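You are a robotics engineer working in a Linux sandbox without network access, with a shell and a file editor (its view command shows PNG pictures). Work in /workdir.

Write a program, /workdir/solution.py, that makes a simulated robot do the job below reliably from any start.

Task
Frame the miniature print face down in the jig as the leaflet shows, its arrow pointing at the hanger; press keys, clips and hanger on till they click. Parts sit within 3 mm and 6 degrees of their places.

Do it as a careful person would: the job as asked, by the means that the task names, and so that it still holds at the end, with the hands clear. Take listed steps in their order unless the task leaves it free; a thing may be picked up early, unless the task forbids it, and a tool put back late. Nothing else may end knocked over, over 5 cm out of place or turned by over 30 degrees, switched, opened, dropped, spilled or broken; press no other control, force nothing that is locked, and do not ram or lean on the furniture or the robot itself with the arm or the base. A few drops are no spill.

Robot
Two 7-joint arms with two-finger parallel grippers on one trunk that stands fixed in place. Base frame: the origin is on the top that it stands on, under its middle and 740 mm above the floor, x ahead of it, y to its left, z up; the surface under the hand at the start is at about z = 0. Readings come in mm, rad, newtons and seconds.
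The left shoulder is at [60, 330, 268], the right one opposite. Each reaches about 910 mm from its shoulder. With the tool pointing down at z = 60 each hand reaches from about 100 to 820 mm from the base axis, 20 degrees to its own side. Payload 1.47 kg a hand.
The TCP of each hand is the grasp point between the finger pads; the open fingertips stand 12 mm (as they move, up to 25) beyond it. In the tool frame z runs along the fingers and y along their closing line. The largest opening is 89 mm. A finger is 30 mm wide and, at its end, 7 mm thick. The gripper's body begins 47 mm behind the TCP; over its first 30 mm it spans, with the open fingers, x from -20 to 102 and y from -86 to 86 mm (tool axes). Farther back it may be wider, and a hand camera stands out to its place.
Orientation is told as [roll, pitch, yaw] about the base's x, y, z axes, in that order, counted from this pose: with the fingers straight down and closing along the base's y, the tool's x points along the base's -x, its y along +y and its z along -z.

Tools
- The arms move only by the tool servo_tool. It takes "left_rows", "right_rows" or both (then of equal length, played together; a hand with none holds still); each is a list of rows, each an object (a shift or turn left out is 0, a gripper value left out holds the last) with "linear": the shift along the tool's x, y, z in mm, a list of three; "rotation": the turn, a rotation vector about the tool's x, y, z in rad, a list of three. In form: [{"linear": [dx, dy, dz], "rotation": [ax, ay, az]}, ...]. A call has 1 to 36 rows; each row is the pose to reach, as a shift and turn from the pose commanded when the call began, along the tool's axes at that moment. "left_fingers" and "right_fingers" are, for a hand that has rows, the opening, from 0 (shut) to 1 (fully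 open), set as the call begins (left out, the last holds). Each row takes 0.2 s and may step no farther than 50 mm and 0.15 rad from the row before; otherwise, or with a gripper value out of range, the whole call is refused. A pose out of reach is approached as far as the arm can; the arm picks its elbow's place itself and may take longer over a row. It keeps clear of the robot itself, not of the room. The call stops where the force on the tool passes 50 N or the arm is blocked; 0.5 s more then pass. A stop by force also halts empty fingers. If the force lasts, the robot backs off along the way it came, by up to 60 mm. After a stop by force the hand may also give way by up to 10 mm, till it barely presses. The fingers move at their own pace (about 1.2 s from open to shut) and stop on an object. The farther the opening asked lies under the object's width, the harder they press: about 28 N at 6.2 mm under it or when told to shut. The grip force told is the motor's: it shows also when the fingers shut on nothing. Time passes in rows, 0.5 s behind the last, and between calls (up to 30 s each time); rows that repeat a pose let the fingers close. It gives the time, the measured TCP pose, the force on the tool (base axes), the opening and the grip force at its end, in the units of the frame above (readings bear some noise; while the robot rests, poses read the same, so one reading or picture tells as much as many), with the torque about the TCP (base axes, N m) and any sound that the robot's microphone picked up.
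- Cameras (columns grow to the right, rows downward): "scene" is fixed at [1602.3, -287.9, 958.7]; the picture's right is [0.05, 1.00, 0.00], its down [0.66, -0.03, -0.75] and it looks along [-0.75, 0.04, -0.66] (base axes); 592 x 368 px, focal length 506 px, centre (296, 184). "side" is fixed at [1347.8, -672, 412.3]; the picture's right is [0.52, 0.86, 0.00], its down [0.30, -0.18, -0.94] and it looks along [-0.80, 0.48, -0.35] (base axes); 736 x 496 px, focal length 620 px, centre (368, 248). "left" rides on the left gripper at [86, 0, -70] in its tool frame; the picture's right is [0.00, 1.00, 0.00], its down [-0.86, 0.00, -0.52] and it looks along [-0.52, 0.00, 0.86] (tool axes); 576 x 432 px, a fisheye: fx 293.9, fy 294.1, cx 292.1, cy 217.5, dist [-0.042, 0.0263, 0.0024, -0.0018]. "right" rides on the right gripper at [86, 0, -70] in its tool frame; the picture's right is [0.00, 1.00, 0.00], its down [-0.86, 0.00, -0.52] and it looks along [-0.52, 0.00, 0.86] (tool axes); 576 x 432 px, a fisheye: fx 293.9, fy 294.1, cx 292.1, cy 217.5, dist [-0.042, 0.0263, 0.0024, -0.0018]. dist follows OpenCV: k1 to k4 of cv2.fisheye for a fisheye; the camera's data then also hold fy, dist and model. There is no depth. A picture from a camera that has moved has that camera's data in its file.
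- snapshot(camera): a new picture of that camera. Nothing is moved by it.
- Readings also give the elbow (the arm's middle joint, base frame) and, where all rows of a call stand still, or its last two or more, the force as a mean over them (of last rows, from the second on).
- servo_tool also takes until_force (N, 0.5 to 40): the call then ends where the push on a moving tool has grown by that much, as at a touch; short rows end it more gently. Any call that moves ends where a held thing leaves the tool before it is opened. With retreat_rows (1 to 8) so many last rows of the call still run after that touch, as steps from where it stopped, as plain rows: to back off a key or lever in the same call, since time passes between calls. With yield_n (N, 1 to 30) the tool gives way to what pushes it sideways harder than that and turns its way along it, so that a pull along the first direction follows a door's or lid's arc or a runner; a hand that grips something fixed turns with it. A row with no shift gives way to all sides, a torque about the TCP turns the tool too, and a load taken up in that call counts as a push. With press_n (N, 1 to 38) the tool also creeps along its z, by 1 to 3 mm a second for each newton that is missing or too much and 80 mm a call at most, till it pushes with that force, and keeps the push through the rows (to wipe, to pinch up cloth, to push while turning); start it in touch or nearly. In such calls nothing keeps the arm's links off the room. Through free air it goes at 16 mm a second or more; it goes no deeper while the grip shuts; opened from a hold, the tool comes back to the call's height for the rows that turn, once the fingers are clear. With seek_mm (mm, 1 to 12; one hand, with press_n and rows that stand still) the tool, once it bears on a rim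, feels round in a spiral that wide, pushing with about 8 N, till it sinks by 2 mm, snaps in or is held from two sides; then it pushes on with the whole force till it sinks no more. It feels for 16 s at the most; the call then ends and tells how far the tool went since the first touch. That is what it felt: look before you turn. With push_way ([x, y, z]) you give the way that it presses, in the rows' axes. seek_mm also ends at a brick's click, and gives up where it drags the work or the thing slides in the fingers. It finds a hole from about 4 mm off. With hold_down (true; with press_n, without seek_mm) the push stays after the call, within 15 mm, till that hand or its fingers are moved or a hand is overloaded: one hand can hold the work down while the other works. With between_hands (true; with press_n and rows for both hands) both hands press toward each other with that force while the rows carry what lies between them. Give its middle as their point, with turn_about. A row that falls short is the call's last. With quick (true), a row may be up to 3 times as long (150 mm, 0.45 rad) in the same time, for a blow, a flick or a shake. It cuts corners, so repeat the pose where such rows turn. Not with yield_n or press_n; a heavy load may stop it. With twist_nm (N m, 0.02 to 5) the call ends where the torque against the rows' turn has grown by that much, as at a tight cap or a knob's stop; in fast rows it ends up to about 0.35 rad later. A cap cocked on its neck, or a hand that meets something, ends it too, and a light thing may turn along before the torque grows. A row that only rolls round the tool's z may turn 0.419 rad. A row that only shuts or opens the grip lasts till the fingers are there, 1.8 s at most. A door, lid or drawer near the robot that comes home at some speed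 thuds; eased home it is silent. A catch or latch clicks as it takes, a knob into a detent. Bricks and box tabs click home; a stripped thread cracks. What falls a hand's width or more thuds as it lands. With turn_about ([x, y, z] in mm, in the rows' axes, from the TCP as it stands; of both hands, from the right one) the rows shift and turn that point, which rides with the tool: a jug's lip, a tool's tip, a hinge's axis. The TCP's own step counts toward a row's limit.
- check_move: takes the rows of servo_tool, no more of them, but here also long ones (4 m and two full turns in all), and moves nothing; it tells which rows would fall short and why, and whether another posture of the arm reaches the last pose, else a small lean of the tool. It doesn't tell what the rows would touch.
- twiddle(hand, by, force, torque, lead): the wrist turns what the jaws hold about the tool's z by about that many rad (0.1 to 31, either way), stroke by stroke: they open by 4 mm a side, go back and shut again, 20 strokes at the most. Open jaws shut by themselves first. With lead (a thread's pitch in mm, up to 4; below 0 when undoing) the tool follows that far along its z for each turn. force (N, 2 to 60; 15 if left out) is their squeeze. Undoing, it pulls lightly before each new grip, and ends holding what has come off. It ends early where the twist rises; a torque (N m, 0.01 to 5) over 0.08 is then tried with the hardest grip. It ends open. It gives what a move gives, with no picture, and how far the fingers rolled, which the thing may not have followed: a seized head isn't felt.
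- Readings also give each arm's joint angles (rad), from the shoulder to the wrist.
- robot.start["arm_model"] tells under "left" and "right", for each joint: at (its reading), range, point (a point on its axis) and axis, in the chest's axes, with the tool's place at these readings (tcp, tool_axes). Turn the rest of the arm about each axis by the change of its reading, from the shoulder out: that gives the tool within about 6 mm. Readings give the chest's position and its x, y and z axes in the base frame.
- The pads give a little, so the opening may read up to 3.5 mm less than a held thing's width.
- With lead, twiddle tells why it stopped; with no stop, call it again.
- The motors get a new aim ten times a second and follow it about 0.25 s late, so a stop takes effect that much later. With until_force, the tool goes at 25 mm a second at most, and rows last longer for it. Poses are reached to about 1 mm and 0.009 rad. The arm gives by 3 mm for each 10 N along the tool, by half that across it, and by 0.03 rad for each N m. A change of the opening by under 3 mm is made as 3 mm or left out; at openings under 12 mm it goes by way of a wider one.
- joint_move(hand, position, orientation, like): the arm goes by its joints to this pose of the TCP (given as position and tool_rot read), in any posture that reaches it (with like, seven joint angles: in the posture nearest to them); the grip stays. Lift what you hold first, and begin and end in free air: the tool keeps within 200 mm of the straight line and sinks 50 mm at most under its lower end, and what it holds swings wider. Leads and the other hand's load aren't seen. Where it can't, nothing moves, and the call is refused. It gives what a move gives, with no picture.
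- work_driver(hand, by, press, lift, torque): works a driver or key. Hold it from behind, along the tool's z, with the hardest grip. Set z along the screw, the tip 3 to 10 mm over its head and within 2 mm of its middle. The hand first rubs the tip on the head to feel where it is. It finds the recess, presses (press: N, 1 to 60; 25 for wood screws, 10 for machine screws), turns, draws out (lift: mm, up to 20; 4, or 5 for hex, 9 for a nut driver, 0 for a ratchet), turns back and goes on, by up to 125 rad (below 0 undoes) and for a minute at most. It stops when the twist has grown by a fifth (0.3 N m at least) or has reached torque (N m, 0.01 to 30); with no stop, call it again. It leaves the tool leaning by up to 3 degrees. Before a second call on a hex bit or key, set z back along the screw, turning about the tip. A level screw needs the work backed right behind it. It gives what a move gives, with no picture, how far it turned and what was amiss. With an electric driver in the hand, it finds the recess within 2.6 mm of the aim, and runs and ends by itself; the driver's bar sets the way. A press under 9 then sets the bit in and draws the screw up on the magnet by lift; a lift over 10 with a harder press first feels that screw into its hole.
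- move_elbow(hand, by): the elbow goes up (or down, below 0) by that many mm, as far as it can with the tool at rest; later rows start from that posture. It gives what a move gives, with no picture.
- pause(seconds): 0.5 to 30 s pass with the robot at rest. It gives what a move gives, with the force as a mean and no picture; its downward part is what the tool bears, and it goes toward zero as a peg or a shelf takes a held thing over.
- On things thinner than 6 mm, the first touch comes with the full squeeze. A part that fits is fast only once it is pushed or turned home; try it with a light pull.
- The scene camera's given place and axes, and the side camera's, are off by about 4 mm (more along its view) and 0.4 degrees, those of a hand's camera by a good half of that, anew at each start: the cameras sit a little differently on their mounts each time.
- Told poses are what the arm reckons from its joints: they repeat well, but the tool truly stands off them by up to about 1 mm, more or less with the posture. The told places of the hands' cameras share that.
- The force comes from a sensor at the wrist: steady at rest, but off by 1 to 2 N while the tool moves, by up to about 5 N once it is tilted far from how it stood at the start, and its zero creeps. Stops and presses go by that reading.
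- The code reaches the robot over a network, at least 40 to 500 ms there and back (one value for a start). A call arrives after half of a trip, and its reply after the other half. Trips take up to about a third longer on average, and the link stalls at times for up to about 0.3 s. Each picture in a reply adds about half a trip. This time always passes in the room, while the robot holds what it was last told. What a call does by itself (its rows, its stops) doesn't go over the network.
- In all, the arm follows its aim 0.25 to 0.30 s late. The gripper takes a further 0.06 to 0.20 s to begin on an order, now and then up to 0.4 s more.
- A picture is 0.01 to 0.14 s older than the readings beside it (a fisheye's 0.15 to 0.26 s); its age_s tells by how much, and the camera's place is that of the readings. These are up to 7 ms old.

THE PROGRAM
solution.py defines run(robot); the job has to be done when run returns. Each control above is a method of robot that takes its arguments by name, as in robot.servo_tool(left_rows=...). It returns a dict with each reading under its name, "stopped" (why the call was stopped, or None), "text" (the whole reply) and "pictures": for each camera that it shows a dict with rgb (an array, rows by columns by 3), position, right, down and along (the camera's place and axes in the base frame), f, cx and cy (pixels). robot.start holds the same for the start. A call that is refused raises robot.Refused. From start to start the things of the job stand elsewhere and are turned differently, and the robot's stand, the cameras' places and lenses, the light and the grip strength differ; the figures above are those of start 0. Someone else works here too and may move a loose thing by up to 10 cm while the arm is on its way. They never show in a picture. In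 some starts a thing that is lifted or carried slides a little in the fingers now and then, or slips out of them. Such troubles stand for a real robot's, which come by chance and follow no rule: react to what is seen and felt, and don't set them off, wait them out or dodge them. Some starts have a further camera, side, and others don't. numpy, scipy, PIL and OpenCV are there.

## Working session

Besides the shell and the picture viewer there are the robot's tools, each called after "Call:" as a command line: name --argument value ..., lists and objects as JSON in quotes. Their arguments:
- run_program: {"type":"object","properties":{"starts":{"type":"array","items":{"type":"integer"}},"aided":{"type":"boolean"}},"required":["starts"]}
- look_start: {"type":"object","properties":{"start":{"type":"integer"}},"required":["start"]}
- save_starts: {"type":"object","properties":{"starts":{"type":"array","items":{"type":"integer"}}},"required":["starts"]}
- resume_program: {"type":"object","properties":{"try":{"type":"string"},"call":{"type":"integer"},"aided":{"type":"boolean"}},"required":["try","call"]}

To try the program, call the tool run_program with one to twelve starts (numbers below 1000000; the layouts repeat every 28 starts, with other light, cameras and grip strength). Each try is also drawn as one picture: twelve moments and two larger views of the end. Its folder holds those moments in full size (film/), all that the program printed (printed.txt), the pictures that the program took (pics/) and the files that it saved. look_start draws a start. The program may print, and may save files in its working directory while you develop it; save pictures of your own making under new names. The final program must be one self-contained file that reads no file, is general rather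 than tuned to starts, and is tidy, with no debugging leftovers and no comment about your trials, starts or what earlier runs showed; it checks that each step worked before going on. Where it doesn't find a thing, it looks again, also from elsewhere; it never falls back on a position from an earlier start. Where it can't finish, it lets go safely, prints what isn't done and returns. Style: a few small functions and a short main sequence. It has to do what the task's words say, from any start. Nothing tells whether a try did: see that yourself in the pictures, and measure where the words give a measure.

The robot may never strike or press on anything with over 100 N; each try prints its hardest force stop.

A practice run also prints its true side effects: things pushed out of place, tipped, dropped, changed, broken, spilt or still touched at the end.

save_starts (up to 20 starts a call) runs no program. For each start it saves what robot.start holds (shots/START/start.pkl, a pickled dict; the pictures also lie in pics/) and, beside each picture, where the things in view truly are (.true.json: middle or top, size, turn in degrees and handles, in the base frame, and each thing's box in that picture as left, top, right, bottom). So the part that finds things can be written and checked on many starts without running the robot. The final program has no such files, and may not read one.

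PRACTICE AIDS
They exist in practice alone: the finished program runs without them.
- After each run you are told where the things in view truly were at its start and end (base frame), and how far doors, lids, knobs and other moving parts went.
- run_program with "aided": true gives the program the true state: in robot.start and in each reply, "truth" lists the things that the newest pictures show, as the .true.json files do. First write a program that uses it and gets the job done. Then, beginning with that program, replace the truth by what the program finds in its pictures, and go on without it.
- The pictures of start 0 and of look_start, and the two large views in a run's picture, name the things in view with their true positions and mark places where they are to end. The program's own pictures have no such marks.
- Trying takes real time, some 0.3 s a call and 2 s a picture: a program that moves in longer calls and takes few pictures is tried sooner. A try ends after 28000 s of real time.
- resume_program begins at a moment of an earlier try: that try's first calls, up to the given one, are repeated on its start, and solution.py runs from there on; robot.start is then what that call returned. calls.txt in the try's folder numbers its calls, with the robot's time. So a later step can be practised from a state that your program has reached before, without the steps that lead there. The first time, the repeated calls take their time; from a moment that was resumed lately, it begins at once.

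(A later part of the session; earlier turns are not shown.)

```bash
cd /workdir/dev && cat p1_geom.py p2_view.py p3_find.py
```

```text
"""Frames a miniature print face down in the jig, step by step as the leaflet shows.

Lengths are mm. A pose is a 4 x 4 matrix in the base frame. A part's frame lies in the middle of
its underside with x along it. A hand's frame lies at the TCP, x toward its camera, z toward the wrist.
"""
from dataclasses import dataclass
from itertools import product

import cv2
import numpy as np
from scipy.ndimage import gaussian_filter1d
from scipy.spatial import cKDTree
from scipy.spatial.transform import Rotation
from scipy.stats import qmc

BOARD_Z = 9.0
BOARD_HALF, BOARD_SHIFT = (172.0, 378.0), 16.0
PLATE_H, RAIL_H, LIP_H = 14.0, 18.0, 4.0
LEAFLET_SIZE, LEAFLET_LEAN = (420.0, 310.0), np.radians(30)
FULL_OPEN = 89.0


class Trouble(Exception):
    """A step didn't work out."""


# ---------------------------------------------------------------- poses

def pose(x=0.0, y=0.0, z=0.0, yaw=0.0, pitch=0.0, roll=0.0):
    return frame((x, y, z), Rotation.from_euler("xyz", [roll, pitch, yaw]).as_matrix())


def frame(position, axes):
    result = np.eye(4)
    result[:3, :3], result[:3, 3] = axes, position
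    return result


def step(six):
    """Pose from a shift and a rotation vector."""
    return frame(six[:3], cv2.Rodrigues(np.array(six[3:], float))[0])


def six_of(place):
    return np.r_[place[:3, 3], Rotation.from_matrix(place[:3, :3]).as_rotvec()]


def apply(place, points):
    return np.asarray(points, float) @ place[:3, :3].T + place[:3, 3]


def between(first, second, share):
    return first @ step(share * six_of(inv(first) @ second))


def raised(place, by):
    return pose(z=by) @ place


def yaw_of(place):
    return np.arctan2(place[1, 0], place[0, 0])


def tilt_of(place):
    return np.arccos(np.clip(place[2, 2], -1, 1))


def apart(first, second):
    return np.hypot(*(first[:2, 3] - second[:2, 3]))


def wrap(angle, period=2 * np.pi):
    return (angle + period / 2) % period - period / 2


inv = np.linalg.inv


# ---------------------------------------------------------------- shapes

def box(half_x, half_y, x=0.0, y=0.0):
    return np.array([(1, 1), (-1, 1), (-1, -1), (1, -1)]) * (half_x, half_y) + (x, y)


def disc(radius, x=0.0, y=0.0):
    angles = np.arange(20) * np.pi / 10
    return radius * np.c_[np.cos(angles), np.sin(angles)] + (x, y)


class Shape:
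    """A solid made of upright prisms (outline, bottom, top), less any holes right through it."""
    CELL = 0.2

    def __init__(self, prisms, holes=(), period=2 * np.pi, spacing=2.0, skip=lambda points: np.zeros(len(points), bool)):
        self.period = period
        self.prisms = [(self._anticlockwise(outline), low, high) for outline, low, high in prisms]
        self.holes = [(self._anticlockwise(outline)[::-1], low, high) for outline, low, high in holes]
        corners = np.vstack([outline for outline, _, _ in self.prisms])
        self.low, self.high = corners.min(0) - 1, corners.max(0) + 1
        self.height = max(high for _, _, high in self.prisms)
        self.radius = np.hypot(*corners.T).max()
        self._rasterise()
        edges = np.vstack([self._edges(*prism, spacing) for prism in self.prisms + self.holes])
        buried = self.contains(edges[:, :3] + 0.6 * (edges[:, 6:9] + edges[:, 9:]))
        self.edges = edges[~buried & ~skip(edges[:, :3])]

    @staticmethod
    def _anticlockwise(outline):
        outline = np.array(outline, float)
        return outline if cv2.contourArea(outline.astype(np.float32), True) > 0 else outline[::-1]

    def _rasterise(self):
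        size = tuple(((self.high - self.low) / self.CELL).astype(int)[::-1])
        self.under, self.top = np.full(size, np.inf, np.float32), np.full(size, -np.inf, np.float32)
        for outline, low, high in self.prisms:
            mask = np.zeros(size, np.uint8)
            for polygon, value in [(outline, 1)] + [(hole[0], 0) for hole in self.holes]:
                cv2.fillPoly(mask, [np.round((polygon - self.low) / self.CELL).astype(np.int32)], value)
            inside = cv2.erode(mask, np.ones((3, 3), np.uint8)) > 0
            self.under[inside] = np.minimum(self.under[inside], low)
            self.top[inside] = np.maximum(self.top[inside], high)

    @staticmethod
    def _edges(outline, low, high, spacing):
        """Rows of point, direction and the normals of the two faces that meet there."""
        sides = np.roll(outline, -1, 0) - outline
        lengths = np.hypot(*sides.T)
        along = np.c_[sides / lengths[:, None], np.zeros(len(sides))]
        out = np.cross(along, (0, 0, 1))
        shares = lambda length: (np.arange(max(1, int(length / spacing))) + 1) / (max(1, int(length / spacing)) + 1)
        rows = []
        for k, corner in enumerate(outline):
            for share, (z, up) in product(shares(lengths[k]), ((low, -1), (high, 1))):
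                rows.append(np.r_[corner + share * sides[k], z, along[k], out[k], 0, 0, up])
            for share in shares(high - low) if high - low > 3 else ():
                rows.append(np.r_[corner, low + share * (high - low), 0, 0, 1, out[k - 1], out[k]])
        return np.array(rows)

    def span(self, points):
        """Underside and top of the solid over each point."""
        cells = np.round((points[..., :2] - self.low) / self.CELL).astype(int)
        col, row = (np.clip(cells[..., k], 0, self.top.shape[1 - k] - 1) for k in (0, 1))
        return self.under[row, col], self.top[row, col]

    def contains(self, points):
        under, top = self.span(points)
        return (points[..., 2] > under - 0.01) & (points[..., 2] < top - 0.1)

    def hides(self, points, eye):
        """Which points (own frame) the solid hides from an eye above it."""
        rays = (eye - points) / np.maximum(eye[2] - points[:, 2:], 1)
        start = np.maximum(points[:, 2:] + 0.4, min(low for _, low, _ in self.prisms))
        heights = start + np.linspace(0, 1, 40) ** 1.5 * np.maximum(self.height - start, 0)
        return self.contains(points[:, None] + (heights - points[:, 2:])[..., None] * rays[:, None]).any(1)

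    def seen_edges(self, eye):
        points, _, first, second = np.split(self.edges, 4, axis=1)
        facing = [((eye - points) * normal).sum(1) > 0 for normal in (first, second)]
        faint = (self.edges[:, 5] == 1) | ((first * second).sum(1) > 0.9)
        edges = self.edges[np.where(faint, facing[0] ^ facing[1], facing[0] | facing[1])]
        return edges[~self.hides(edges[:, :3], eye)]

    def moved_edges(self, link):
        return np.c_[apply(link, self.edges[:, :3]), (self.edges[:, 3:].reshape(-1, 3) @ link[:3, :3].T).reshape(-1, 9)]

    def toppled(self, turn):
        """The same solid as it lies after such a turn."""
        points = apply(turn, self.edges[:, :3])
        size = np.ptp(points, axis=0)
        link = pose(*(-points.min(0) - size * (0.5, 0.5, 0))) @ turn
        shape = Shape([(box(*size[:2] / 2), 0, size[2])], spacing=100)
        rows, cols, levels = np.meshgrid(*map(np.arange, shape.top.shape), np.arange(0, size[2], 0.3), indexing="ij")
        grid = np.stack([cols * self.CELL + shape.low[0], rows * self.CELL + shape.low[1], levels], -1)
        inside = self.contains(apply(inv(link), grid))
        shape.under, shape.top = np.where(inside, levels, np.inf).min(2), np.where(inside, levels, -np.inf).max(2)
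        shape.edges = self.moved_edges(link)
        return shape


def rail_shape(half):
    """A mitred rail: pin in the middle, half a key pocket in each end, the lip on the +y side."""
    pocket = apply(pose(half - 14.9, -0.1, yaw=-3 * np.pi / 4),
                   [(0, 3.5, 0), (9.6, 6.25, 0), (9.6, -6.25, 0), (0, -3.5, 0)])[:, :2]
    end = np.vstack([(half, -15), pocket, (half - 30, 15)])
    lip = [(half - 30, 15), (half - 35, 20), (35 - half, 20), (30 - half, 15)]
    return Shape([(np.vstack([end, end[::-1] * (-1, 1)]), 0, RAIL_H), (lip, 0, LIP_H), (disc(2.2), RAIL_H, RAIL_H + 6)],
                 skip=lambda points: np.hypot(*points[:, :2].T) < 3)


def tip_depth(opening):
    """How far the fingertips stand beyond the TCP."""
    return np.interp(opening, [0, 12, 20, 30, 45, 55, 70, 89], [25.0, 25.3, 25.4, 25.2, 23.9, 22.2, 18.9, 12.4])


CORNERS = [(np.array([(91.4, 24.4), (91.4, 58.8), (50.5, 58.8), (50.5, 74.1), (106.7, 74.1), (106.7, 24.4)]) * signs,
            PLATE_H, PLATE_H + 8) for signs in product((1, -1), repeat=2)]
JIG_CORNERS = Shape(CORNERS, period=np.pi)
JIG = Shape([(box(106.7, 74.1), 0, PLATE_H)] + CORNERS, spacing=3, skip=lambda points: points[:, 2] < PLATE_H)


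# ---------------------------------------------------------------- pictures

CAMERA_IN_HAND = frame((85.7, 0, 70.4), np.c_[(0, -1, 0), (-0.8559, 0, 0.5171), (-0.5171, 0, -0.8559)])


def camera_place(picture):
    axes = np.c_[picture["right"], picture["down"], picture["along"]]
    return frame(picture["position"], Rotation.from_matrix(axes).as_matrix())


class View:
    """A picture and where it was taken from. A hand's picture also tells where the hand stood."""

    def __init__(self, picture, mount=CAMERA_IN_HAND, opening=None, offset=(0, 0, 0)):
        self.rgb = np.asarray(picture["rgb"], np.float32)
        self.lens = picture
        self.place = camera_place(picture)
        self.hand = inv(pose(*offset)) @ self.place @ inv(CAMERA_IN_HAND)
        self.free = np.zeros(self.rgb.shape[:2], np.uint8)
        self.free[4:-4, 4:-4] = 1
        if opening is not None:
            self.place = self.hand @ mount
            self._mask_hand(opening)

    def _mask_hand(self, opening):
        rows, cols = np.indices(self.free.shape)
        self.free[(np.hypot(cols - self.lens["cx"], rows - self.lens["cy"]) > 1.06 * self.lens["f"])] = 0
        tip, gap = -tip_depth(opening), opening / 2
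        blocks = [((-15, 15), (gap - 0.7, gap + 7.7), (tip - 0.7, tip + 38)),
                  ((-9, 9), (gap, gap + 14), (tip + 12, tip + 45)),
                  ((-18, 18), (gap, gap + 21), (tip + 32, 60)),
                  ((-15, 18), (gap + 15, 90), (tip + 40, 70)),
                  ((-20, 21), (-1, 50), (46, 70))]
        for (xs, ys, zs), side in product(blocks, (1, -1)):
            corners = np.array(list(product(xs, np.linspace(*ys, 4) * side, zs)))
            outline = cv2.convexHull(np.round(self.project(apply(self.hand, corners))).astype(np.int32))
            cv2.fillConvexPoly(self.free, outline, 0)

    def project(self, points):
        x, y, z = np.moveaxis(apply(inv(self.place), points), -1, 0)
        lens = self.lens
        if lens.get("model") == "fisheye":
            radius = np.hypot(x, y) + 1e-9
            angle = np.minimum(np.arctan2(radius, z), 1.5)
            scale = angle * np.polyval(np.r_[np.asarray(lens["dist"])[::-1], 1], angle ** 2) / radius
        else:
            scale = 1 / np.maximum(z, 1e-3)
        return np.stack([lens["cx"] + lens["f"] * x * scale, lens["cy"] + lens.get("fy", lens["f"]) * y * scale], -1)

    def sees(self, points):
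        return read(self.free, self.project(points), cv2.INTER_NEAREST) > 0


def read(image, pixels, method=cv2.INTER_LINEAR):
    flat = np.clip(pixels, -99, 9999).astype(np.float32)
    flat = flat if flat.ndim == 3 else flat.reshape(-1, 1, 2)
    if not flat.size:
        return np.zeros(pixels.shape[:-1] + image.shape[2:])
    return cv2.remap(image, flat, None, method).reshape(pixels.shape[:-1] + image.shape[2:])


# ---------------------------------------------------------------- fitting shapes to edges

SUBSTEP = 0.5
CLEAR_EDGE = 6.0
TRIALS = 2 * qmc.Halton(6, scramble=False).random(3000) - 1


def edge_profiles(view, shape, place, others, reach):
    """Edge strength across each visible model edge, and how a small move of the shape shifts that edge."""
    edges = shape.seen_edges(apply(inv(place), view.place[:3, 3]))
    points = apply(place, edges[:, :3])
    shown = view.sees(points)
    for other, where in others:
        shown &= ~other.hides(apply(inv(where), points), apply(inv(where), view.place[:3, 3]))
    edges, pixels = edges[shown], view.project(points[shown])
    along = view.project(apply(place, edges[:, :3] + 0.1 * edges[:, 3:6])) - pixels
    along /= np.linalg.norm(along, axis=1, keepdims=True) + 1e-9
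    across = along[:, ::-1] * (1, -1)
    moves = np.diag([0.1] * 3 + [0.001] * 3)
    slopes = np.stack([((view.project(apply(place @ step(move), edges[:, :3])) - pixels) * across).sum(1) / move.sum()
                       for move in moves], 1)
    count = int(reach / SUBSTEP) + 4
    lines = pixels[:, None] + (np.arange(-count, count + 1) * SUBSTEP)[:, None] * across[:, None]
    colours = sum(read(view.rgb, lines + k * along[:, None], cv2.INTER_CUBIC) for k in (-1, 0, 1)) / 3
    strength = np.linalg.norm(gaussian_filter1d(colours, 0.6 / SUBSTEP, axis=1, order=1), axis=2) / SUBSTEP
    return strength * read(view.free, lines, cv2.INTER_NEAREST), slopes


def nearest_edges(strength, reach):
    """Offset in pixels of the likeliest edge in each profile, and its weight."""
    offsets = (np.arange(strength.shape[1]) - strength.shape[1] // 2) * SUBSTEP
    left, middle, right = strength[:, :-2], strength[:, 1:-1], strength[:, 2:]
    peaks = (middle > left) & (middle >= right) & (np.minimum(left, right) > 0) & (abs(offsets[1:-1]) <= reach)
    merit = peaks * np.minimum(middle, 4 * CLEAR_EDGE) * np.exp(-(offsets[1:-1] / reach) ** 2)
    best = (np.arange(len(strength)), merit.argmax(1))
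    bend = np.minimum(left[best] - 2 * middle[best] + right[best], -1e-6)
    found = offsets[best[1] + 1] + SUBSTEP * (left[best] - right[best]) / (2 * bend)
    return found * peaks[best], peaks[best] * np.clip(middle[best] / CLEAR_EDGE - 0.7, 0, 1)


def robust_solve(slopes, offsets, weights, reach, sigma, so_far=0.0):
    """The change that best explains the edge offsets, stray edges counting little, within a prior of sigma."""
    change = np.zeros(slopes.shape[1])
    for _ in range(4):
        trust = weights / (1 + ((offsets - slopes @ change) / (reach / 3)) ** 2)
        weighted = slopes.T * trust * min(1.0, 60 / max(weights.sum(), 1)) / 0.5 ** 2
        change = np.linalg.solve(weighted @ slopes + np.diag(sigma ** -2.0), weighted @ offsets - so_far / sigma ** 2)
    return change


@dataclass
class Fit:
    place: np.ndarray
    support: float = 0.0
    count: int = 0


def fit(views, shape, guess, spread, others=()):
    """Moves the shape onto the edges in the views. spread: how far off the guess may be, per axis and turn."""
    spread = np.maximum(spread, 1e-5)

    def profiles(place, reach):
        found = [edge_profiles(view, shape, place, others, reach) for view in views]
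        return np.vstack([strength for strength, _ in found]), np.vstack([slopes for _, slopes in found])

    strength, slopes = profiles(guess, 16)
    if len(strength) < 8:
        return Fit(guess)
    trials = np.vstack([np.zeros(6), TRIALS]) * spread
    columns = np.clip(np.round(trials @ slopes.T / SUBSTEP) + strength.shape[1] // 2, 0, strength.shape[1] - 1)
    softened = gaussian_filter1d(np.sqrt(np.minimum(strength, 5 * CLEAR_EDGE)), 1.0, axis=1)
    scores = softened[np.arange(len(strength)), columns.astype(int)].mean(1) - 0.02 * ((trials / spread) ** 2).sum(1)
    move = trials[scores.argmax()]
    for reach in (3.0, 2.0, 1.5, 1.5):
        strength, slopes = profiles(guess @ step(move), reach)
        offsets, weights = nearest_edges(strength, reach)
        change = robust_solve(slopes, offsets, weights, reach, spread / 2, move)
        move = move + change
    agree = weights * (abs(offsets - slopes @ change) < 0.9)
    return Fit(guess @ step(move), agree.sum() / max(len(agree), 1), len(agree))


# ---------------------------------------------------------------- searching top views

def ground(origin, half, z, cell):
    """Grid of points at height z around origin, rows along its y."""
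    x, y = np.meshgrid(*(np.arange(-int(size / cell), int(size / cell) + 1) * cell for size in half))
    return apply(origin, np.dstack([x, y, np.full(x.shape, z - origin[2, 3])]))


def top_view(views, images, points):
    """Mean of the images over the points, near and steep views counting most, and where any view sees."""
    total, weights = 0, 0
    for view, image in zip(views, images):
        rays = view.place[:3, 3] - points
        weight = view.sees(points) * (rays[..., 2] * view.lens["f"] / (rays ** 2).sum(-1)) ** 2
        total, weights = total + weight * read(image, view.project(points)), weights + weight
    return (total / np.maximum(weights, 1e-9)).astype(np.float32), weights > 0


def pattern(shape, yaw, cell, rim):
    """Filter that rewards the shape's footprint and punishes a rim around it."""
    size = shape.radius + rim + cell
    inside = np.isfinite(shape.span(ground(pose(yaw=-yaw), (size, size), 0, cell))[1])
    around = (cv2.distanceTransform(np.uint8(~inside), cv2.DIST_L2, 3) * cell <= rim) & ~inside
    return np.float32(inside / inside.sum() - around / around.sum())


def matches(evidence, points, shape, rim, count):
    """The best matches of the shape's footprint in a top view, as (score, pose)."""
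    across = points[0, 1] - points[0, 0]
    cell, base = np.linalg.norm(across), np.arctan2(across[1], across[0])
    best, turns = np.full(evidence.shape, -1, np.float32), np.zeros(evidence.shape)
    for yaw in np.arange(0, shape.period, min(0.26, 2.5 * cell / shape.radius)):
        score = cv2.filter2D(evidence, -1, pattern(shape, yaw, cell, rim), borderType=cv2.BORDER_CONSTANT)
        turns[score > best] = yaw
        best = np.maximum(best, score)
    found = []
    for _ in range(count):
        row, col = np.unravel_index(best.argmax(), best.shape)
        found.append((float(best[row, col]), pose(*points[row, col], yaw=base + turns[row, col])))
        cv2.circle(best, (int(col), int(row)), int(0.6 * shape.radius / cell), -1, -1)
    return found


def ramp(value, low, high):
    return np.clip((value - low) / (high - low), 0, 1)


def find_jig(views):
    """The jig, from its four green corners, with x pointing away from the robot."""
    logs = [np.log(cv2.GaussianBlur(view.rgb, (0, 0), 0.7) + 10) for view in views]
    green = [ramp(log[..., 1] - log[..., 0], 0.05, 0.25) for log in logs]
    points = ground(pose(500, -200), (400, 500), BOARD_Z + JIG.height, 3.0)
    score, place = matches(top_view(views, green, points)[0], points, JIG_CORNERS, 15, 1)[0]
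    if score < 0.25:
        raise Trouble("the jig is not in sight")
    return fit(views, JIG, pose(*place[:2, 3], BOARD_Z, wrap(yaw_of(place), np.pi)), (9, 9, 0, 0, 0, 0.06)).place


def leaflet_points(along, up):
    """Points of the leaflet in its own frame: origin in the middle of its foot, x toward the reader."""
    along, up = np.broadcast_arrays(along, up)
    return np.stack([-up * np.sin(LEAFLET_LEAN), along, up * np.cos(LEAFLET_LEAN)], -1)


def find_leaflet(views, jig):
    """The leaflet that leans behind the board, from its four edges."""
    share = np.linspace(0.03, 0.97, 20)
    half, height = LEAFLET_SIZE[0] / 2, LEAFLET_SIZE[1]
    points = np.vstack([leaflet_points(half * (2 * share - 1), up) for up in (0, height)]
                       + [leaflet_points(along, height * share) for along in (-half, half)])
    ways = np.repeat([leaflet_points(1.0, 0.0), leaflet_points(0.0, 1.0)], 40, axis=0)
    middle = apply(jig, (-200, 0, -BOARD_Z))
    shifts = ground(pose(yaw=yaw_of(jig)), (80, 160), 0, 5.0).reshape(-1, 1, 3)
    places = [pose(*middle, yaw_of(jig) + turn) for turn in np.arange(-0.4, 0.4, 0.025)]
    table = np.zeros((len(places), len(shifts)))
    for view in views:
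        blur = 4.5 * view.lens["f"] / np.linalg.norm(view.place[:3, 3] - middle)
        soft = cv2.GaussianBlur(view.rgb, (0, 0), blur) * blur / 8
        slopes = [cv2.Sobel(soft, -1, *order) * view.free[..., None] for order in ((1, 0), (0, 1))]
        for scores, place in zip(table, places):
            way = view.project(apply(place, points + ways)) - view.project(apply(place, points))
            way /= np.linalg.norm(way, axis=1, keepdims=True) + 1e-9
            pixels = view.project(apply(place, points) + shifts)
            by_col, by_row = (read(slope, pixels) for slope in slopes)
            across = np.linalg.norm(by_col * way[:, 1:] - by_row * way[:, :1], axis=2)
            along = np.linalg.norm(by_col * way[:, :1] + by_row * way[:, 1:], axis=2)
            scores += np.clip(across - 2 * along, 0, 8).mean(1)
    turn, shift = np.unravel_index(table.argmax(), table.shape)
    return pose(*shifts[shift, 0]) @ places[turn]
```

```bash
cd /workdir/dev && cat p4_arm.py p5_survey.py p6_parts.py
```

```text
# ---------------------------------------------------------------- arms

HAND_TO_TOOL = np.diag([1.0, -1.0, -1.0, 1.0])
ROW_TIME = 0.2
ROOMY = 25.0
SAFE_Z = 66.0
TWISTS = (0.0, -0.5, 0.5, -1.0, -1.5, -1.9)
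FINGERTIPS = np.array(list(product((-15, 15), (-40, 40), (-25,))), float)
HAND_BALLS = np.array([(0, 55, 62, 34), (0, -55, 62, 34), (0, 0, 110, 55), (82, 0, 76, 30), (50, 0, 90, 36),
                       (0, 45, 20, 18), (0, -45, 20, 18)], float)


class Arm:
    """One arm: its model, its last readings and the pose that it was last told to take."""

    def __init__(self, robot, side, leaflet):
        self.robot, self.side, self.leaflet = robot, side, leaflet
        self.model = {name: np.array(value) for name, value in robot.start["arm_model"][side].items()}
        self.chest = frame(robot.start["chest position"], np.transpose(robot.start["chest axes"]))
        self.shoulder = apply(self.chest, self.model["point"][0])
        self.clicks = 0
        self._note(robot.start)
        self.goal, self.load, self.held = self.hand, FINGERTIPS, None
        self.mount, self.offsets = CAMERA_IN_HAND, []

    def _note(self, reply):
        self.text, self.stopped = reply["text"], reply["stopped"]
        self.clicks += any(line.startswith("heard") and ("snap" in line or "click" in line) for line in self.text.splitlines())
        self.joints = np.array(reply[self.side + "_joint angles"])
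        self.opening = reply[self.side + "_gripper_width"]
        self.squeeze = reply[self.side + "_finger_force"]
        self.force = np.array(reply[self.side + "_contact_force"])
        roll, pitch, yaw = reply[self.side + "_tool_rot"]
        self.hand = pose(*reply[self.side + "_position"], yaw, pitch, roll) @ pose(yaw=np.pi)

    def _chain(self, joints):
        """Points and axes of the joints, and the hand's pose."""
        link, points, axes = self.chest, [], []
        for point, axis, turn in zip(self.model["point"], self.model["axis"], joints - self.model["at"]):
            points.append(apply(link, point))
            axes.append(link[:3, :3] @ axis)
            rotation = cv2.Rodrigues(axis * turn)[0]
            link = link @ frame(point - rotation @ point, rotation)
        tool = frame(self.model["tcp"], self.model["tool_axes"].T)
        return np.array(points), np.array(axes), link @ tool @ HAND_TO_TOOL

    def _solve(self, hand, joints):
        """Joint angles for a pose, with the upper arm's twist left as it is. None if out of reach."""
        for _ in range(40):
            points, axes, now = self._chain(joints)
            miss = np.r_[(hand - now)[:3, 3] / 300, cv2.Rodrigues(hand[:3, :3] @ now[:3, :3].T)[0].ravel()]
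            if np.linalg.norm(miss) < 1e-3:
                middle = self.model["range"].mean(1)
                joints = middle + wrap(joints - middle)
                inside = (abs(joints - middle) < self.model["range"][:, 1] - middle - 0.06).all()
                return joints if inside and joints[3] > 0.62 else None
            slopes = np.c_[np.cross(axes, now[:3, 3] - points) / 300, axes].T * (np.arange(7) != 2)
            change = slopes.T @ np.linalg.solve(slopes @ slopes.T + 1e-3 * np.eye(6), miss)
            joints = joints + change / max(1, 2 * abs(change).max())
        return None

    def _balls(self, joints):
        """Balls (middle, radius) that enclose the arm and the hand."""
        (shoulder, _, bend, elbow, wrist, _, flange), (_, side, upper, hinge, fore, across, _), hand = self._chain(joints)
        root = wrist + fore * ((elbow - wrist) @ fore)
        limbs = ((shoulder + 75 * side, shoulder + 65 * side + 85 * upper, 58), (shoulder + 60 * upper, shoulder + 130 * upper, 57),
                 (shoulder + 130 * upper, bend - 20 * upper, 52), (elbow + 15 * hinge, elbow - 70 * hinge, 55),
                 (elbow - 70 * hinge, root + 50 * fore, 55), (root + 50 * fore, wrist, 52),
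                 (wrist + 55 * across, wrist - 55 * across, 48), (wrist, flange, 55))
        return np.vstack([np.c_[np.linspace(start, end, 8), np.full(8, radius)] for start, end, radius in limbs]
                         + [np.c_[apply(hand, HAND_BALLS[:, :3]), HAND_BALLS[:, 3]]])

    def clearance(self, joints):
        """Gap between the arm and the leaflet, the trunk's pole or the board."""
        balls = self._balls(joints)
        local = apply(inv(self.leaflet), balls[:, :3])
        nearest = leaflet_points(np.clip(local[:, 1], -LEAFLET_SIZE[0] / 2, LEAFLET_SIZE[0] / 2),
                                 np.clip(local @ leaflet_points(0.0, 1.0), 0, LEAFLET_SIZE[1]))
        gaps = np.min([np.linalg.norm(local - nearest, axis=1), np.hypot(*balls[:, :2].T) - 45], 0) - balls[:, 3]
        return min(gaps.min(), (balls[:-2, 2] - balls[:-2, 3]).min() - BOARD_Z)

    def posture(self, hand, sink):
        """The elbow-up posture that keeps clearest of the room at a pose and so far under it, and that clearance."""
        sign = 1 if self.side == "right" else -1
        bearing = np.arctan2(*(hand[:2, 3] - self.shoulder[:2])[::-1])
        best, widest = None, -6.0
        for twist in TWISTS:
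            seed = np.array([sign * bearing - twist, 0.3, twist, 1.9, 0, 1.0, sign * wrap(bearing - yaw_of(hand))])
            low = self._solve(raised(hand, -sink), seed)
            high = None if low is None else self._solve(hand, low)
            if high is not None and abs(high - low).max() < 0.6 + sink / 200:
                gap = min(self.clearance(low), self.clearance(high))
                if gap > widest + 1:
                    best, widest = high, gap
            if widest > ROOMY:
                break
        return best, widest

    def room(self, hand, rise=0.0):
        """The clearance at a pose and up to so far over it; very low where it is out of reach."""
        joints, gap = self.posture(raised(hand, rise), rise)
        return -1e3 if joints is None or joints[3] < 0.72 else min(gap, ROOMY)

    def glide(self, target, speed=150.0, hold=0, opening=None, **options):
        """Straight move at about that many mm a second, then so many rows at rest."""
        while True:
            move = six_of(inv(self.goal @ HAND_TO_TOOL) @ target @ HAND_TO_TOOL)
            count = int(max(np.linalg.norm(move[:3]) / (speed * ROW_TIME), np.linalg.norm(move[3:]) / 0.13)) + 1
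            shares = np.minimum(np.arange(1, min(count + hold, 36) + 1) / count, 1)
            rows = [{"linear": list(move[:3] * share), "rotation": list(move[3:] * share)} for share in shares]
            fingers = {} if opening is None else {self.side + "_fingers": float(np.clip(opening / FULL_OPEN, 0, 1))}
            self._note(self.robot.servo_tool(**{self.side + "_rows": rows}, **fingers, **options))
            if "press_n" in options or "measured one" in self.text:
                self.goal = self.hand
            elif self.stopped:
                way, gone = (target - self.goal)[:3, 3], (self.hand - self.goal)[:3, 3]
                self.goal = between(self.goal, target, gone @ way / max(way @ way, 1e-6))
            else:
                self.goal = between(self.goal, target, shares[-1])
            if self.stopped or shares[-1] == 1:
                return not self.stopped

    def shift(self, x=0.0, y=0.0, z=0.0, **options):
        return self.glide(pose(x, y, z) @ self.goal, **options)

    def set_opening(self, opening):
        self.glide(self.goal, hold=2 + int(abs(opening - self.opening) / 14), opening=opening)

    def correct(self, target):
        """Goes to a nearby pose by a detour, as the motors ignore steps of under a millimetre."""
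        self.glide(pose(3, 3, 5) @ target @ pose(yaw=0.02))
        self.glide(target, hold=2)

    def touch_down(self, depth):
        """Goes down till the tool touches something, by that much at the most."""
        self.shift(z=-depth, speed=15, until_force=3, hold=1)

    def press(self, *forces):
        """Pushes straight down with each force in turn, till something clicks, and eases off again."""
        clicks = self.clicks
        for force in forces:
            self.glide(self.goal, hold=6, press_n=force, yield_n=1)
            print('  press', force, self.hand[:3, 3], self.force)
            if self.clicks > clicks:
                break
        self.glide(self.goal, hold=5 + int(force / 12), press_n=1, yield_n=1)

    def _lowest(self, hand):
        return apply(hand, self.load)[:, 2].min()

    def travel(self, target, sink=0.0, floor=SAFE_Z):
        """Goes to a pose from which the hand can sink by that much, with fingers and load above the floor height on the way."""
        for rise in (0, 20, 45, 80, 130, 200, 300):
            start, end = (raised(place, max(0, floor + rise - self._lowest(place))) for place in (self.goal, target))
            first, last = self._solve(start, self.joints), self.posture(end, sink + (end - target)[2, 3])[0]
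            if last is None:
                continue
            path = np.linspace(self.joints if first is None else first, last, 16)[1:]
            least = min(self.clearance(path[0]), self.clearance(last), ROOMY) - 4
            if all(self._lowest(self._chain(joints)[2]) > floor - 6 and self.clearance(joints) > least for joints in path):
                break
        else:
            raise Trouble("no clear way for the %s arm" % self.side)
        if start[2, 3] > self.goal[2, 3] + 1:
            self.glide(start)
        angles = Rotation.from_matrix((end @ pose(yaw=np.pi))[:3, :3]).as_euler("xyz")
        try:
            self._note(self.robot.joint_move(hand=self.side, position=list(end[:3, 3]), orientation=list(angles), like=list(last)))
            self.goal = self.hand if self.stopped else end
        except self.robot.Refused as e:
            print('  refused', e, self.joints, last)
            self.glide(end)
        if self.stopped or not self.glide(target, hold=2):
            raise Trouble("the %s arm was stopped on its way" % self.side)

    def look(self):
        """A picture. The camera's told place is steadier than the hand's, but stands off it by a fixed shift."""
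        picture = self.robot.snapshot(camera=self.side)["pictures"][self.side]
        self.offsets.append((camera_place(picture) @ inv(CAMERA_IN_HAND) - self.hand)[:3, 3])
        return View(picture, self.mount, self.opening, np.mean(self.offsets, 0))


def camera_pose(point, distance, yaw, lean):
    """Hand pose whose camera looks at the point from the side that yaw tells, leaning so far from the vertical."""
    hand = pose(yaw=yaw, pitch=lean - np.arcsin(-CAMERA_IN_HAND[0, 2]))
    camera = hand @ CAMERA_IN_HAND
    return pose(*(point - camera[:3, 3] - distance * camera[:3, 2])) @ hand


# ---------------------------------------------------------------- looking around

def view_of(arm, point, distance, yaw, lean):
    """A picture of the point, from the wanted side or from the nearest one that the arm has room for."""
    options = [camera_pose(point, distance, yaw + turn, lean + more)
               for more in (0, -0.2) for turn in (0, 0.4, -0.4, 0.9, -0.9, 1.6, -1.6)]
    arm.travel(max(options, key=lambda hand: min(arm.room(hand), 15)))
    return arm.look()


def calibrate(arm, jig):
    """Finds the jig exactly, and how the camera sits on the hand, from pictures of the jig from all sides."""
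    middle = apply(jig, (0, 0, PLATE_H))
    views = [view_of(arm, middle, 180, yaw_of(jig) + turn, 0.45) for turn in np.arange(-2, 2) * np.pi / 2]
    jig = fit(views, JIG, jig, (6, 6, 0, 0, 0, 0.02)).place
    for reach in (7.0, 5.0, 3.0, 2.0, 1.5, 1.5):
        rows = []
        for view in views:
            view.place = view.hand @ arm.mount
            strength, slopes = edge_profiles(view, JIG, jig, (), reach)
            link = inv(jig) @ view.place
            by_mount = np.array([six_of(link @ step(-move) @ inv(link)) / 1e-4 for move in np.eye(6) * 1e-4]).T
            rows.append(np.c_[slopes[:, [0, 1, 5]], slopes @ by_mount, np.transpose(nearest_edges(strength, reach))])
        rows = np.vstack(rows)
        change = robust_solve(rows[:, :9], rows[:, 9], rows[:, 10], reach, np.array([9, 9, 0.1, 3, 3, 3, 0.01, 0.01, 0.01]))
        jig, arm.mount = jig @ pose(change[0], change[1], yaw=change[2]), arm.mount @ step(change[3:])
    return jig


def survey_views(arm, jig, turn):
    spots = [(-50, y) for y in (50, 190, 330)] + [(100, y) for y in (330, 190, 50, -100, -250)] + [(-50, -250), (-50, -100)]
    return [view_of(arm, apply(jig, (x, y, 0)), 250, yaw_of(jig) - np.pi / 2 + turn, 0.15) for x, y in spots]


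# ---------------------------------------------------------------- the parts

def near(value, middle, width):
    return ramp(abs(value - middle), 1.6 * width, 0.6 * width)


def rail_colour(bright, red, yellow, glare):
    return ramp(yellow, 0.22, 0.32) * ramp(yellow - 1.5 * red, 0.32, 0.22)


def key_colour(bright, red, yellow, glare):
    return ramp(bright, -0.3, -0.6) * ramp(red, -0.02, 0.06) * near(yellow, 0.0, 0.14)


def brass_colour(bright, red, yellow, glare):
    return np.maximum(ramp(yellow - 1.5 * red, 0.17, 0.36) * ramp(yellow, 0.05, 0.2), glare)


def pane_colour(bright, red, yellow, glare):
    return near(red, -0.135, 0.06) * near(yellow, -0.07, 0.06) * near(bright, -0.1, 0.3)


def teal_colour(bright, red, yellow, glare):
    return ramp(red, -0.25, -0.4)


def print_colour(bright, red, yellow, glare):
    white = ramp(bright, 0.0, 0.15) * ramp(red + yellow, -0.15, -0.3)
    return np.max([teal_colour(bright, red, yellow, glare), white, ramp(red, 0.2, 0.35)], 0)


def backing_colour(bright, red, yellow, glare):
    return near(red, 0.14, 0.07) * near(yellow, 0.2, 0.08)


@dataclass(eq=False)
class Kind:
    """What a part looks like and how it may be held: by a grip to fit it, by a tow to draw it nearer.
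    Each is a place along the part, the hand's yaw, the fingertips' height, the width between them and any tilt."""
    name: str
    shape: Shape
    colour: object
    grips: list = ()
    tows: list = ()


def both_ways(grips):
    return [(x, yaw + turn, *rest) for x, yaw, *rest in grips for turn in (0, np.pi)]


def all_round(tip, width):
    return [(0, yaw, tip, width) for yaw in np.arange(-8, 8) * np.pi / 8]


def rail_kind(name, half, shifts):
    return Kind(name, rail_shape(half), rail_colour, both_ways((x, 0, 9.5, 30) for x in shifts),
                both_ways((x, 0, 5, 30) for x in shifts + (half - 36, 36 - half)) + all_round(RAIL_H - 0.3, 4.4))


def sheet_kind(name, shape, colour, tip):
    """Where a sheet lies flat on something, only the corners of tilted fingers get a hold on it."""
    grips = [(x * side, np.pi * (side < 0), tip, 55) for x in (-20, 0, -38, 20, 38) for side in (1, -1)]
    return Kind(name, shape, colour, grips + both_ways([(0, 0, 0.7, 55, 0.25)]), both_ways([(0, 0, tip, 55)]))


def toppled_kind(kind, pitch, yaw):
    """A small part that has fallen over. Its x points to where its top is, and so does the hand that rights it."""
    shape = kind.shape.toppled(pose(pitch=pitch) @ pose(yaw=yaw))
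    length, width = shape.high - shape.low - 2
    sides = (1, -1) if kind is KEY or pitch > 2 else (1,)
    return Kind("fallen " + kind.name, shape, kind.colour, [(side * (13.5 - length / 2), np.pi * (side < 0), 1.0, width) for side in sides])


SHEET = box(60, 27.5)
BACKING_H = 7.2
HANGER_PINS = [(34.0, 12.0), (34.0, -12.0)]
LONG_RAIL = rail_kind("long rail", 90.4, (0, 15, -15, 30, -30))
SHORT_RAIL = rail_kind("short rail", 57.8, (0, 9, -9))
KEY_OUTLINE = [(9.25, 5.75), (0, 2.9), (-9.25, 5.75), (-9.25, -5.75), (0, -2.9), (9.25, -5.75)]
KEY = Kind("key", Shape([(KEY_OUTLINE, 0, 14)], period=np.pi, spacing=1.2), key_colour,
           *(both_ways([(0, 0, tip, 11.5), (0, np.pi / 2, tip, 18.5)]) for tip in (7.5, 3)))
PANE = sheet_kind("pane", Shape([(SHEET, 0, 2)], period=np.pi), pane_colour, -3.0)
MAT = sheet_kind("mat", Shape([(SHEET, 0, 2)], [(box(47.2, 17.2), 0, 2)], np.pi), teal_colour, -3.0)
PRINT = sheet_kind("print", PANE.shape, print_colour, -3.0)
BACKING = sheet_kind("backing", Shape([(SHEET, 0, BACKING_H)] + [(disc(2.2, *pin), BACKING_H, 12) for pin in HANGER_PINS], period=np.pi,
                                      skip=lambda points: (abs(points[:, 0]) < 50) & (abs(points[:, 1]) < 20)),
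                     backing_colour, 1.0)
CLIP = Kind("clip", Shape([(np.vstack([disc(6)[5:16], disc(4, 21)[15:], disc(4, 21)[:6]]), 0, 2), (disc(6), 0, 10.3),
                           (disc(5), 10.3, 12)], spacing=1.2),
            brass_colour, all_round(4.5, 12), all_round(3, 12))
HANGER = Kind("hanger", Shape([(box(17.5, 5.7), 8, 9.4), (disc(5.8, 12), 0, 8), (disc(5.8, -12), 0, 8)], period=np.pi, spacing=1.2),
              brass_colour, both_ways([(0, 0, 3, 12)]), both_ways([(0, 0, 3, 12), (0, np.pi / 2, 3, 35.5)]))
BLOCK = Kind("block", Shape([(box(17.5, 6), 0, 8)], period=np.pi), backing_colour)
PLATE = Kind("jig", JIG, None)
REST = Kind("rest", Shape([(box(72, 42), 0, 8)], spacing=100), None)
RAILS, SHEETS = (LONG_RAIL, SHORT_RAIL), (PANE, MAT, PRINT, BACKING)
FALLEN = {kind: [toppled_kind(kind, *np.radians(turn)) for turn in turns] for kind, turns in (
    (KEY, [(90, 90), (90, 0)]), (CLIP, [(90, 84.5), (90, -84.5), (180, 90)]), (HANGER, [(90, 90), (180, 90)]))}
KIT = {LONG_RAIL: 2, SHORT_RAIL: 2, BACKING: 1, MAT: 1, PRINT: 1, PANE: 1, HANGER: 1, CLIP: 4, KEY: 4, BLOCK: 8}

RAIL_SEATS = [(LONG_RAIL, pose(0, -43, PLATE_H)), (LONG_RAIL, pose(0, 43, PLATE_H, np.pi)),
              (SHORT_RAIL, pose(75.5, 0, PLATE_H, np.pi / 2)), (SHORT_RAIL, pose(-75.5, 0, PLATE_H, -np.pi / 2))]
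KEY_SEATS = [pose(75.5 * x, 43 * y, PLATE_H + RAIL_H - 14, -x * y * np.pi / 4) for x, y in ((1, 1), (-1, -1), (1, -1), (-1, 1))]
SHEET_SEATS = {kind: pose(z=PLATE_H + LIP_H + 2 * layer, yaw=np.pi) for layer, kind in enumerate(SHEETS)}
CLIP_SEATS = [seat @ pose(z=RAIL_H, yaw=np.pi / 2) for _, seat in RAIL_SEATS]
HANGER_SEAT = SHEET_SEATS[BACKING] @ pose(HANGER_PINS[0][0], 0, BACKING_H, np.pi / 2)
FRAME = Shape([(box(90.5, 58), 0, RAIL_H)],
              [(outline, 0, RAIL_H) for outline in [box(60.5, 28)] + [apply(seat, np.c_[KEY_OUTLINE, np.zeros(6)])[:, :2] for seat in KEY_SEATS]],
              skip=lambda points: points[:, 2] < RAIL_H)


@dataclass(eq=False)
class Part:
    kind: Kind
    place: np.ndarray
    score: float = 0.0


def tints(view, jig):
    """Brightness, redness and yellowness of each pixel, measured against the board's own colour, and its glare."""
    logs = np.log(cv2.GaussianBlur(view.rgb, (0, 0), 0.7) + 8)
    points = ground(pose(BOARD_SHIFT), BOARD_HALF, 0, 5.0).reshape(-1, 3)
    points = apply(jig, points[(abs(points[:, 0]) > 115) | (abs(points[:, 1]) > 85)])
    seen = read(logs, view.project(points[view.sees(points)]))
    red, green, blue = np.moveaxis(logs - (np.median(seen, 0) if len(seen) else 0), -1, 0)
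    return np.float32([(red + green + blue) / 3, red - green, green - blue, ramp(view.rgb[..., :2].min(2), 238, 250)])


def best_views(views, point, count):
    seeing = [view for view in views if view.sees(point + np.array([(0, 0, 0), (12, 12, 0), (-12, -12, 0)])).all()]
    return sorted(seeing, key=lambda view: np.linalg.norm(view.place[:3, 3] - point))[:count]


def on_board(points, jig, margin=0.0):
    return (abs(apply(inv(jig @ pose(BOARD_SHIFT)), points)[..., :2]) < np.subtract(BOARD_HALF, margin)).all(-1)


def heights(points, jig, parts):
    """Height of the table, the board or the topmost large part at each point."""
    top = BOARD_Z * on_board(points, jig)
    for part in parts:
        if part.kind.shape.radius > 30:
            local = apply(inv(part.place), points)
            top = np.maximum(top, points[..., 2] - local[..., 2] + part.kind.shape.span(local)[1])
    return top


def candidates(kind, views, jig, parts):
    """Places on and around the board that look like the kind of part, the likeliest first."""
    shape, found = kind.shape, []
    points = ground(jig @ pose(BOARD_SHIFT), np.add(BOARD_HALF, 50), BOARD_Z, 1.0 if shape.radius < 30 else 2.0)
    if kind in FALLEN:
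        points[..., 2] = cv2.medianBlur(np.float32(heights(points, jig, parts)), 5)
    lift = (0, 0, 8 if kind in SHEETS else 0.55 * shape.height)
    evidence = top_view(views, [kind.colour(*tints(view, jig)) for view in views], points + lift)[0]
    if kind is PRINT:
        evidence *= on_board(points, jig, 6)
    for score, place in matches(evidence, points, shape, 5, KIT[kind] + 5):
        nearby = best_views(views, place[:3, 3], 4)
        if nearby and score > 0.15:
            best = settle(kind, nearby, place, jig)
            found.append(Part(kind, best.place, score * best.support * (1 if best.support > 0.55 else 0.5)))
    return sorted(found, key=lambda part: -part.score)


def settle(kind, views, place, jig):
    """Fits a part that was found by its colour, either way round and at whatever height and slant it lies."""
    turn = 7 / kind.shape.radius
    guesses = [(pose(z=5), (5, 5, 7, 0, 0, turn))] if kind in SHEETS else [(pose(), (5, 5, 1, 0, 0, turn))]
    if kind in RAILS + SHEETS and JIG.contains(apply(inv(jig), place[:3, 3] + (0, 0, 5))):
        guesses += [(pose(z=z), (8, 8, 7, 0.1, 0.08, turn)) for z in (PLATE_H + 3, PLATE_H + RAIL_H - 3)]
    elif kind in SHEETS:
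        guesses += [(pose(z=7, roll=roll, pitch=pitch), (5, 5, 6, 0.12, 0.07, turn))
                    for roll, pitch in ((0, 0), (0.2, 0), (-0.2, 0), (0, 0.12), (0, -0.12))]
    if kind in RAILS:
        guesses += [(guess @ pose(y=7, yaw=np.pi), spread) for guess, spread in guesses]
    fits = [fit(views, kind.shape, place @ guess, spread) for guess, spread in guesses]
    best = max(fits, key=lambda found: found.support - 0.03 * (tilt_of(found.place) > 1e-3))
    for level in (BOARD_Z, BOARD_Z + BLOCK.shape.height):
        if tilt_of(best.place) < 0.025 and abs(best.place[2, 3] - level) < 1.6:
            best.place = pose(*best.place[:2, 3], level, yaw_of(best.place))
    return best


def examine(arm, part):
    """Looks closely, from three sides, at what may be a small part. Returns it as it stands or lies."""
    middle = footprint(part).mean(0)
    views = [view_of(arm, middle, 165, yaw, 0.45) for yaw in np.arange(3) * 2 * np.pi / 3]
    found = []
    for kind in [part.kind] + FALLEN[part.kind]:
        centred = pose(*-(kind.shape.low + kind.shape.high) / 2)
        rough = max((fit(views, kind.shape, pose(*middle, yaw) @ centred, (7, 7, 1, 0, 0, 0.25))
                     for yaw in np.arange(0, kind.shape.period, 0.45)), key=lambda found: found.support)
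        fine = fit(views, kind.shape, rough.place, (2, 2, 3, 0.2, 0.2, 0.1))
        best = fine if fine.support > rough.support + 0.08 else rough
        found.append(Part(kind, best.place, best.support))
    print('  examine', middle, ' '.join('%s:%.2f' % (p.kind.name, p.score) for p in found))
    return max(found, key=lambda part: part.score)


def footprint(part, cell=2.0):
    shape = part.kind.shape
    points = ground(pose(), (shape.radius,) * 2, 0, cell).reshape(-1, 3)
    return apply(part.place, points[np.isfinite(shape.span(points)[1])])


def overlap(first, second):
    """Share of the first part's footprint that lies over or under the second."""
    return np.isfinite(second.kind.shape.span(apply(inv(second.place), footprint(first)))[1]).mean()


def merged(parts, origin):
    """One shape, in the origin's frame, of parts that stand upright."""
    prisms, edges = [], []
    for part in parts:
        link, shape = inv(origin) @ part.place, part.kind.shape
        prisms += [(apply(link, np.c_[outline, 0 * outline[:, 0]])[:, :2], low + link[2, 3], high + link[2, 3])
                   for outline, low, high in shape.prisms]
        edges.append(shape.moved_edges(link))
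    shape = Shape(prisms, spacing=100)
    shape.edges = np.vstack(edges)
    return shape


def log_colours(view, place, points):
    return np.log(read(view.rgb, view.project(apply(place, points))) + 8)


def shows_picture(view, place):
    """Whether the print lies with its picture up: the picture's ground is teal, the back is white."""
    colours = log_colours(view, place, ground(pose(), (45, 18), 2, 2.0))
    return np.mean(colours[..., 1] - colours[..., 0] > 0.3) > 0.25


def top_end(kind, view, place):
    """The pose of the print or the backing with x toward the arrow's head or the hanger's pins."""
    def mark(way):
        if kind is PRINT:
            colours = log_colours(view, way, np.vstack([ground(pose(25, y), (20, 2), 2, 1.0) for y in (9, -9)]))
            return np.mean(colours[..., 2] - colours[..., 0] > 0.3)
        patches = [log_colours(view, way, ground(pose(*pin), (5, 5), 8, 0.4)).reshape(-1, 3) for pin in HANGER_PINS]
        return np.mean([np.percentile(np.linalg.norm(patch - np.median(patch, 0), axis=1), 95) for patch in patches])

    ways = sorted(((mark(way), way) for way in (place, place @ pose(yaw=np.pi))), key=lambda pair: pair[0])
    print('  top end', kind.name, ways[0][0], ways[1][0])
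    if ways[1][0] < 1.5 * ways[0][0] + 0.03:
        raise Trouble("the %s's top end can't be told" % kind.name)
    return ways[1][1]
```

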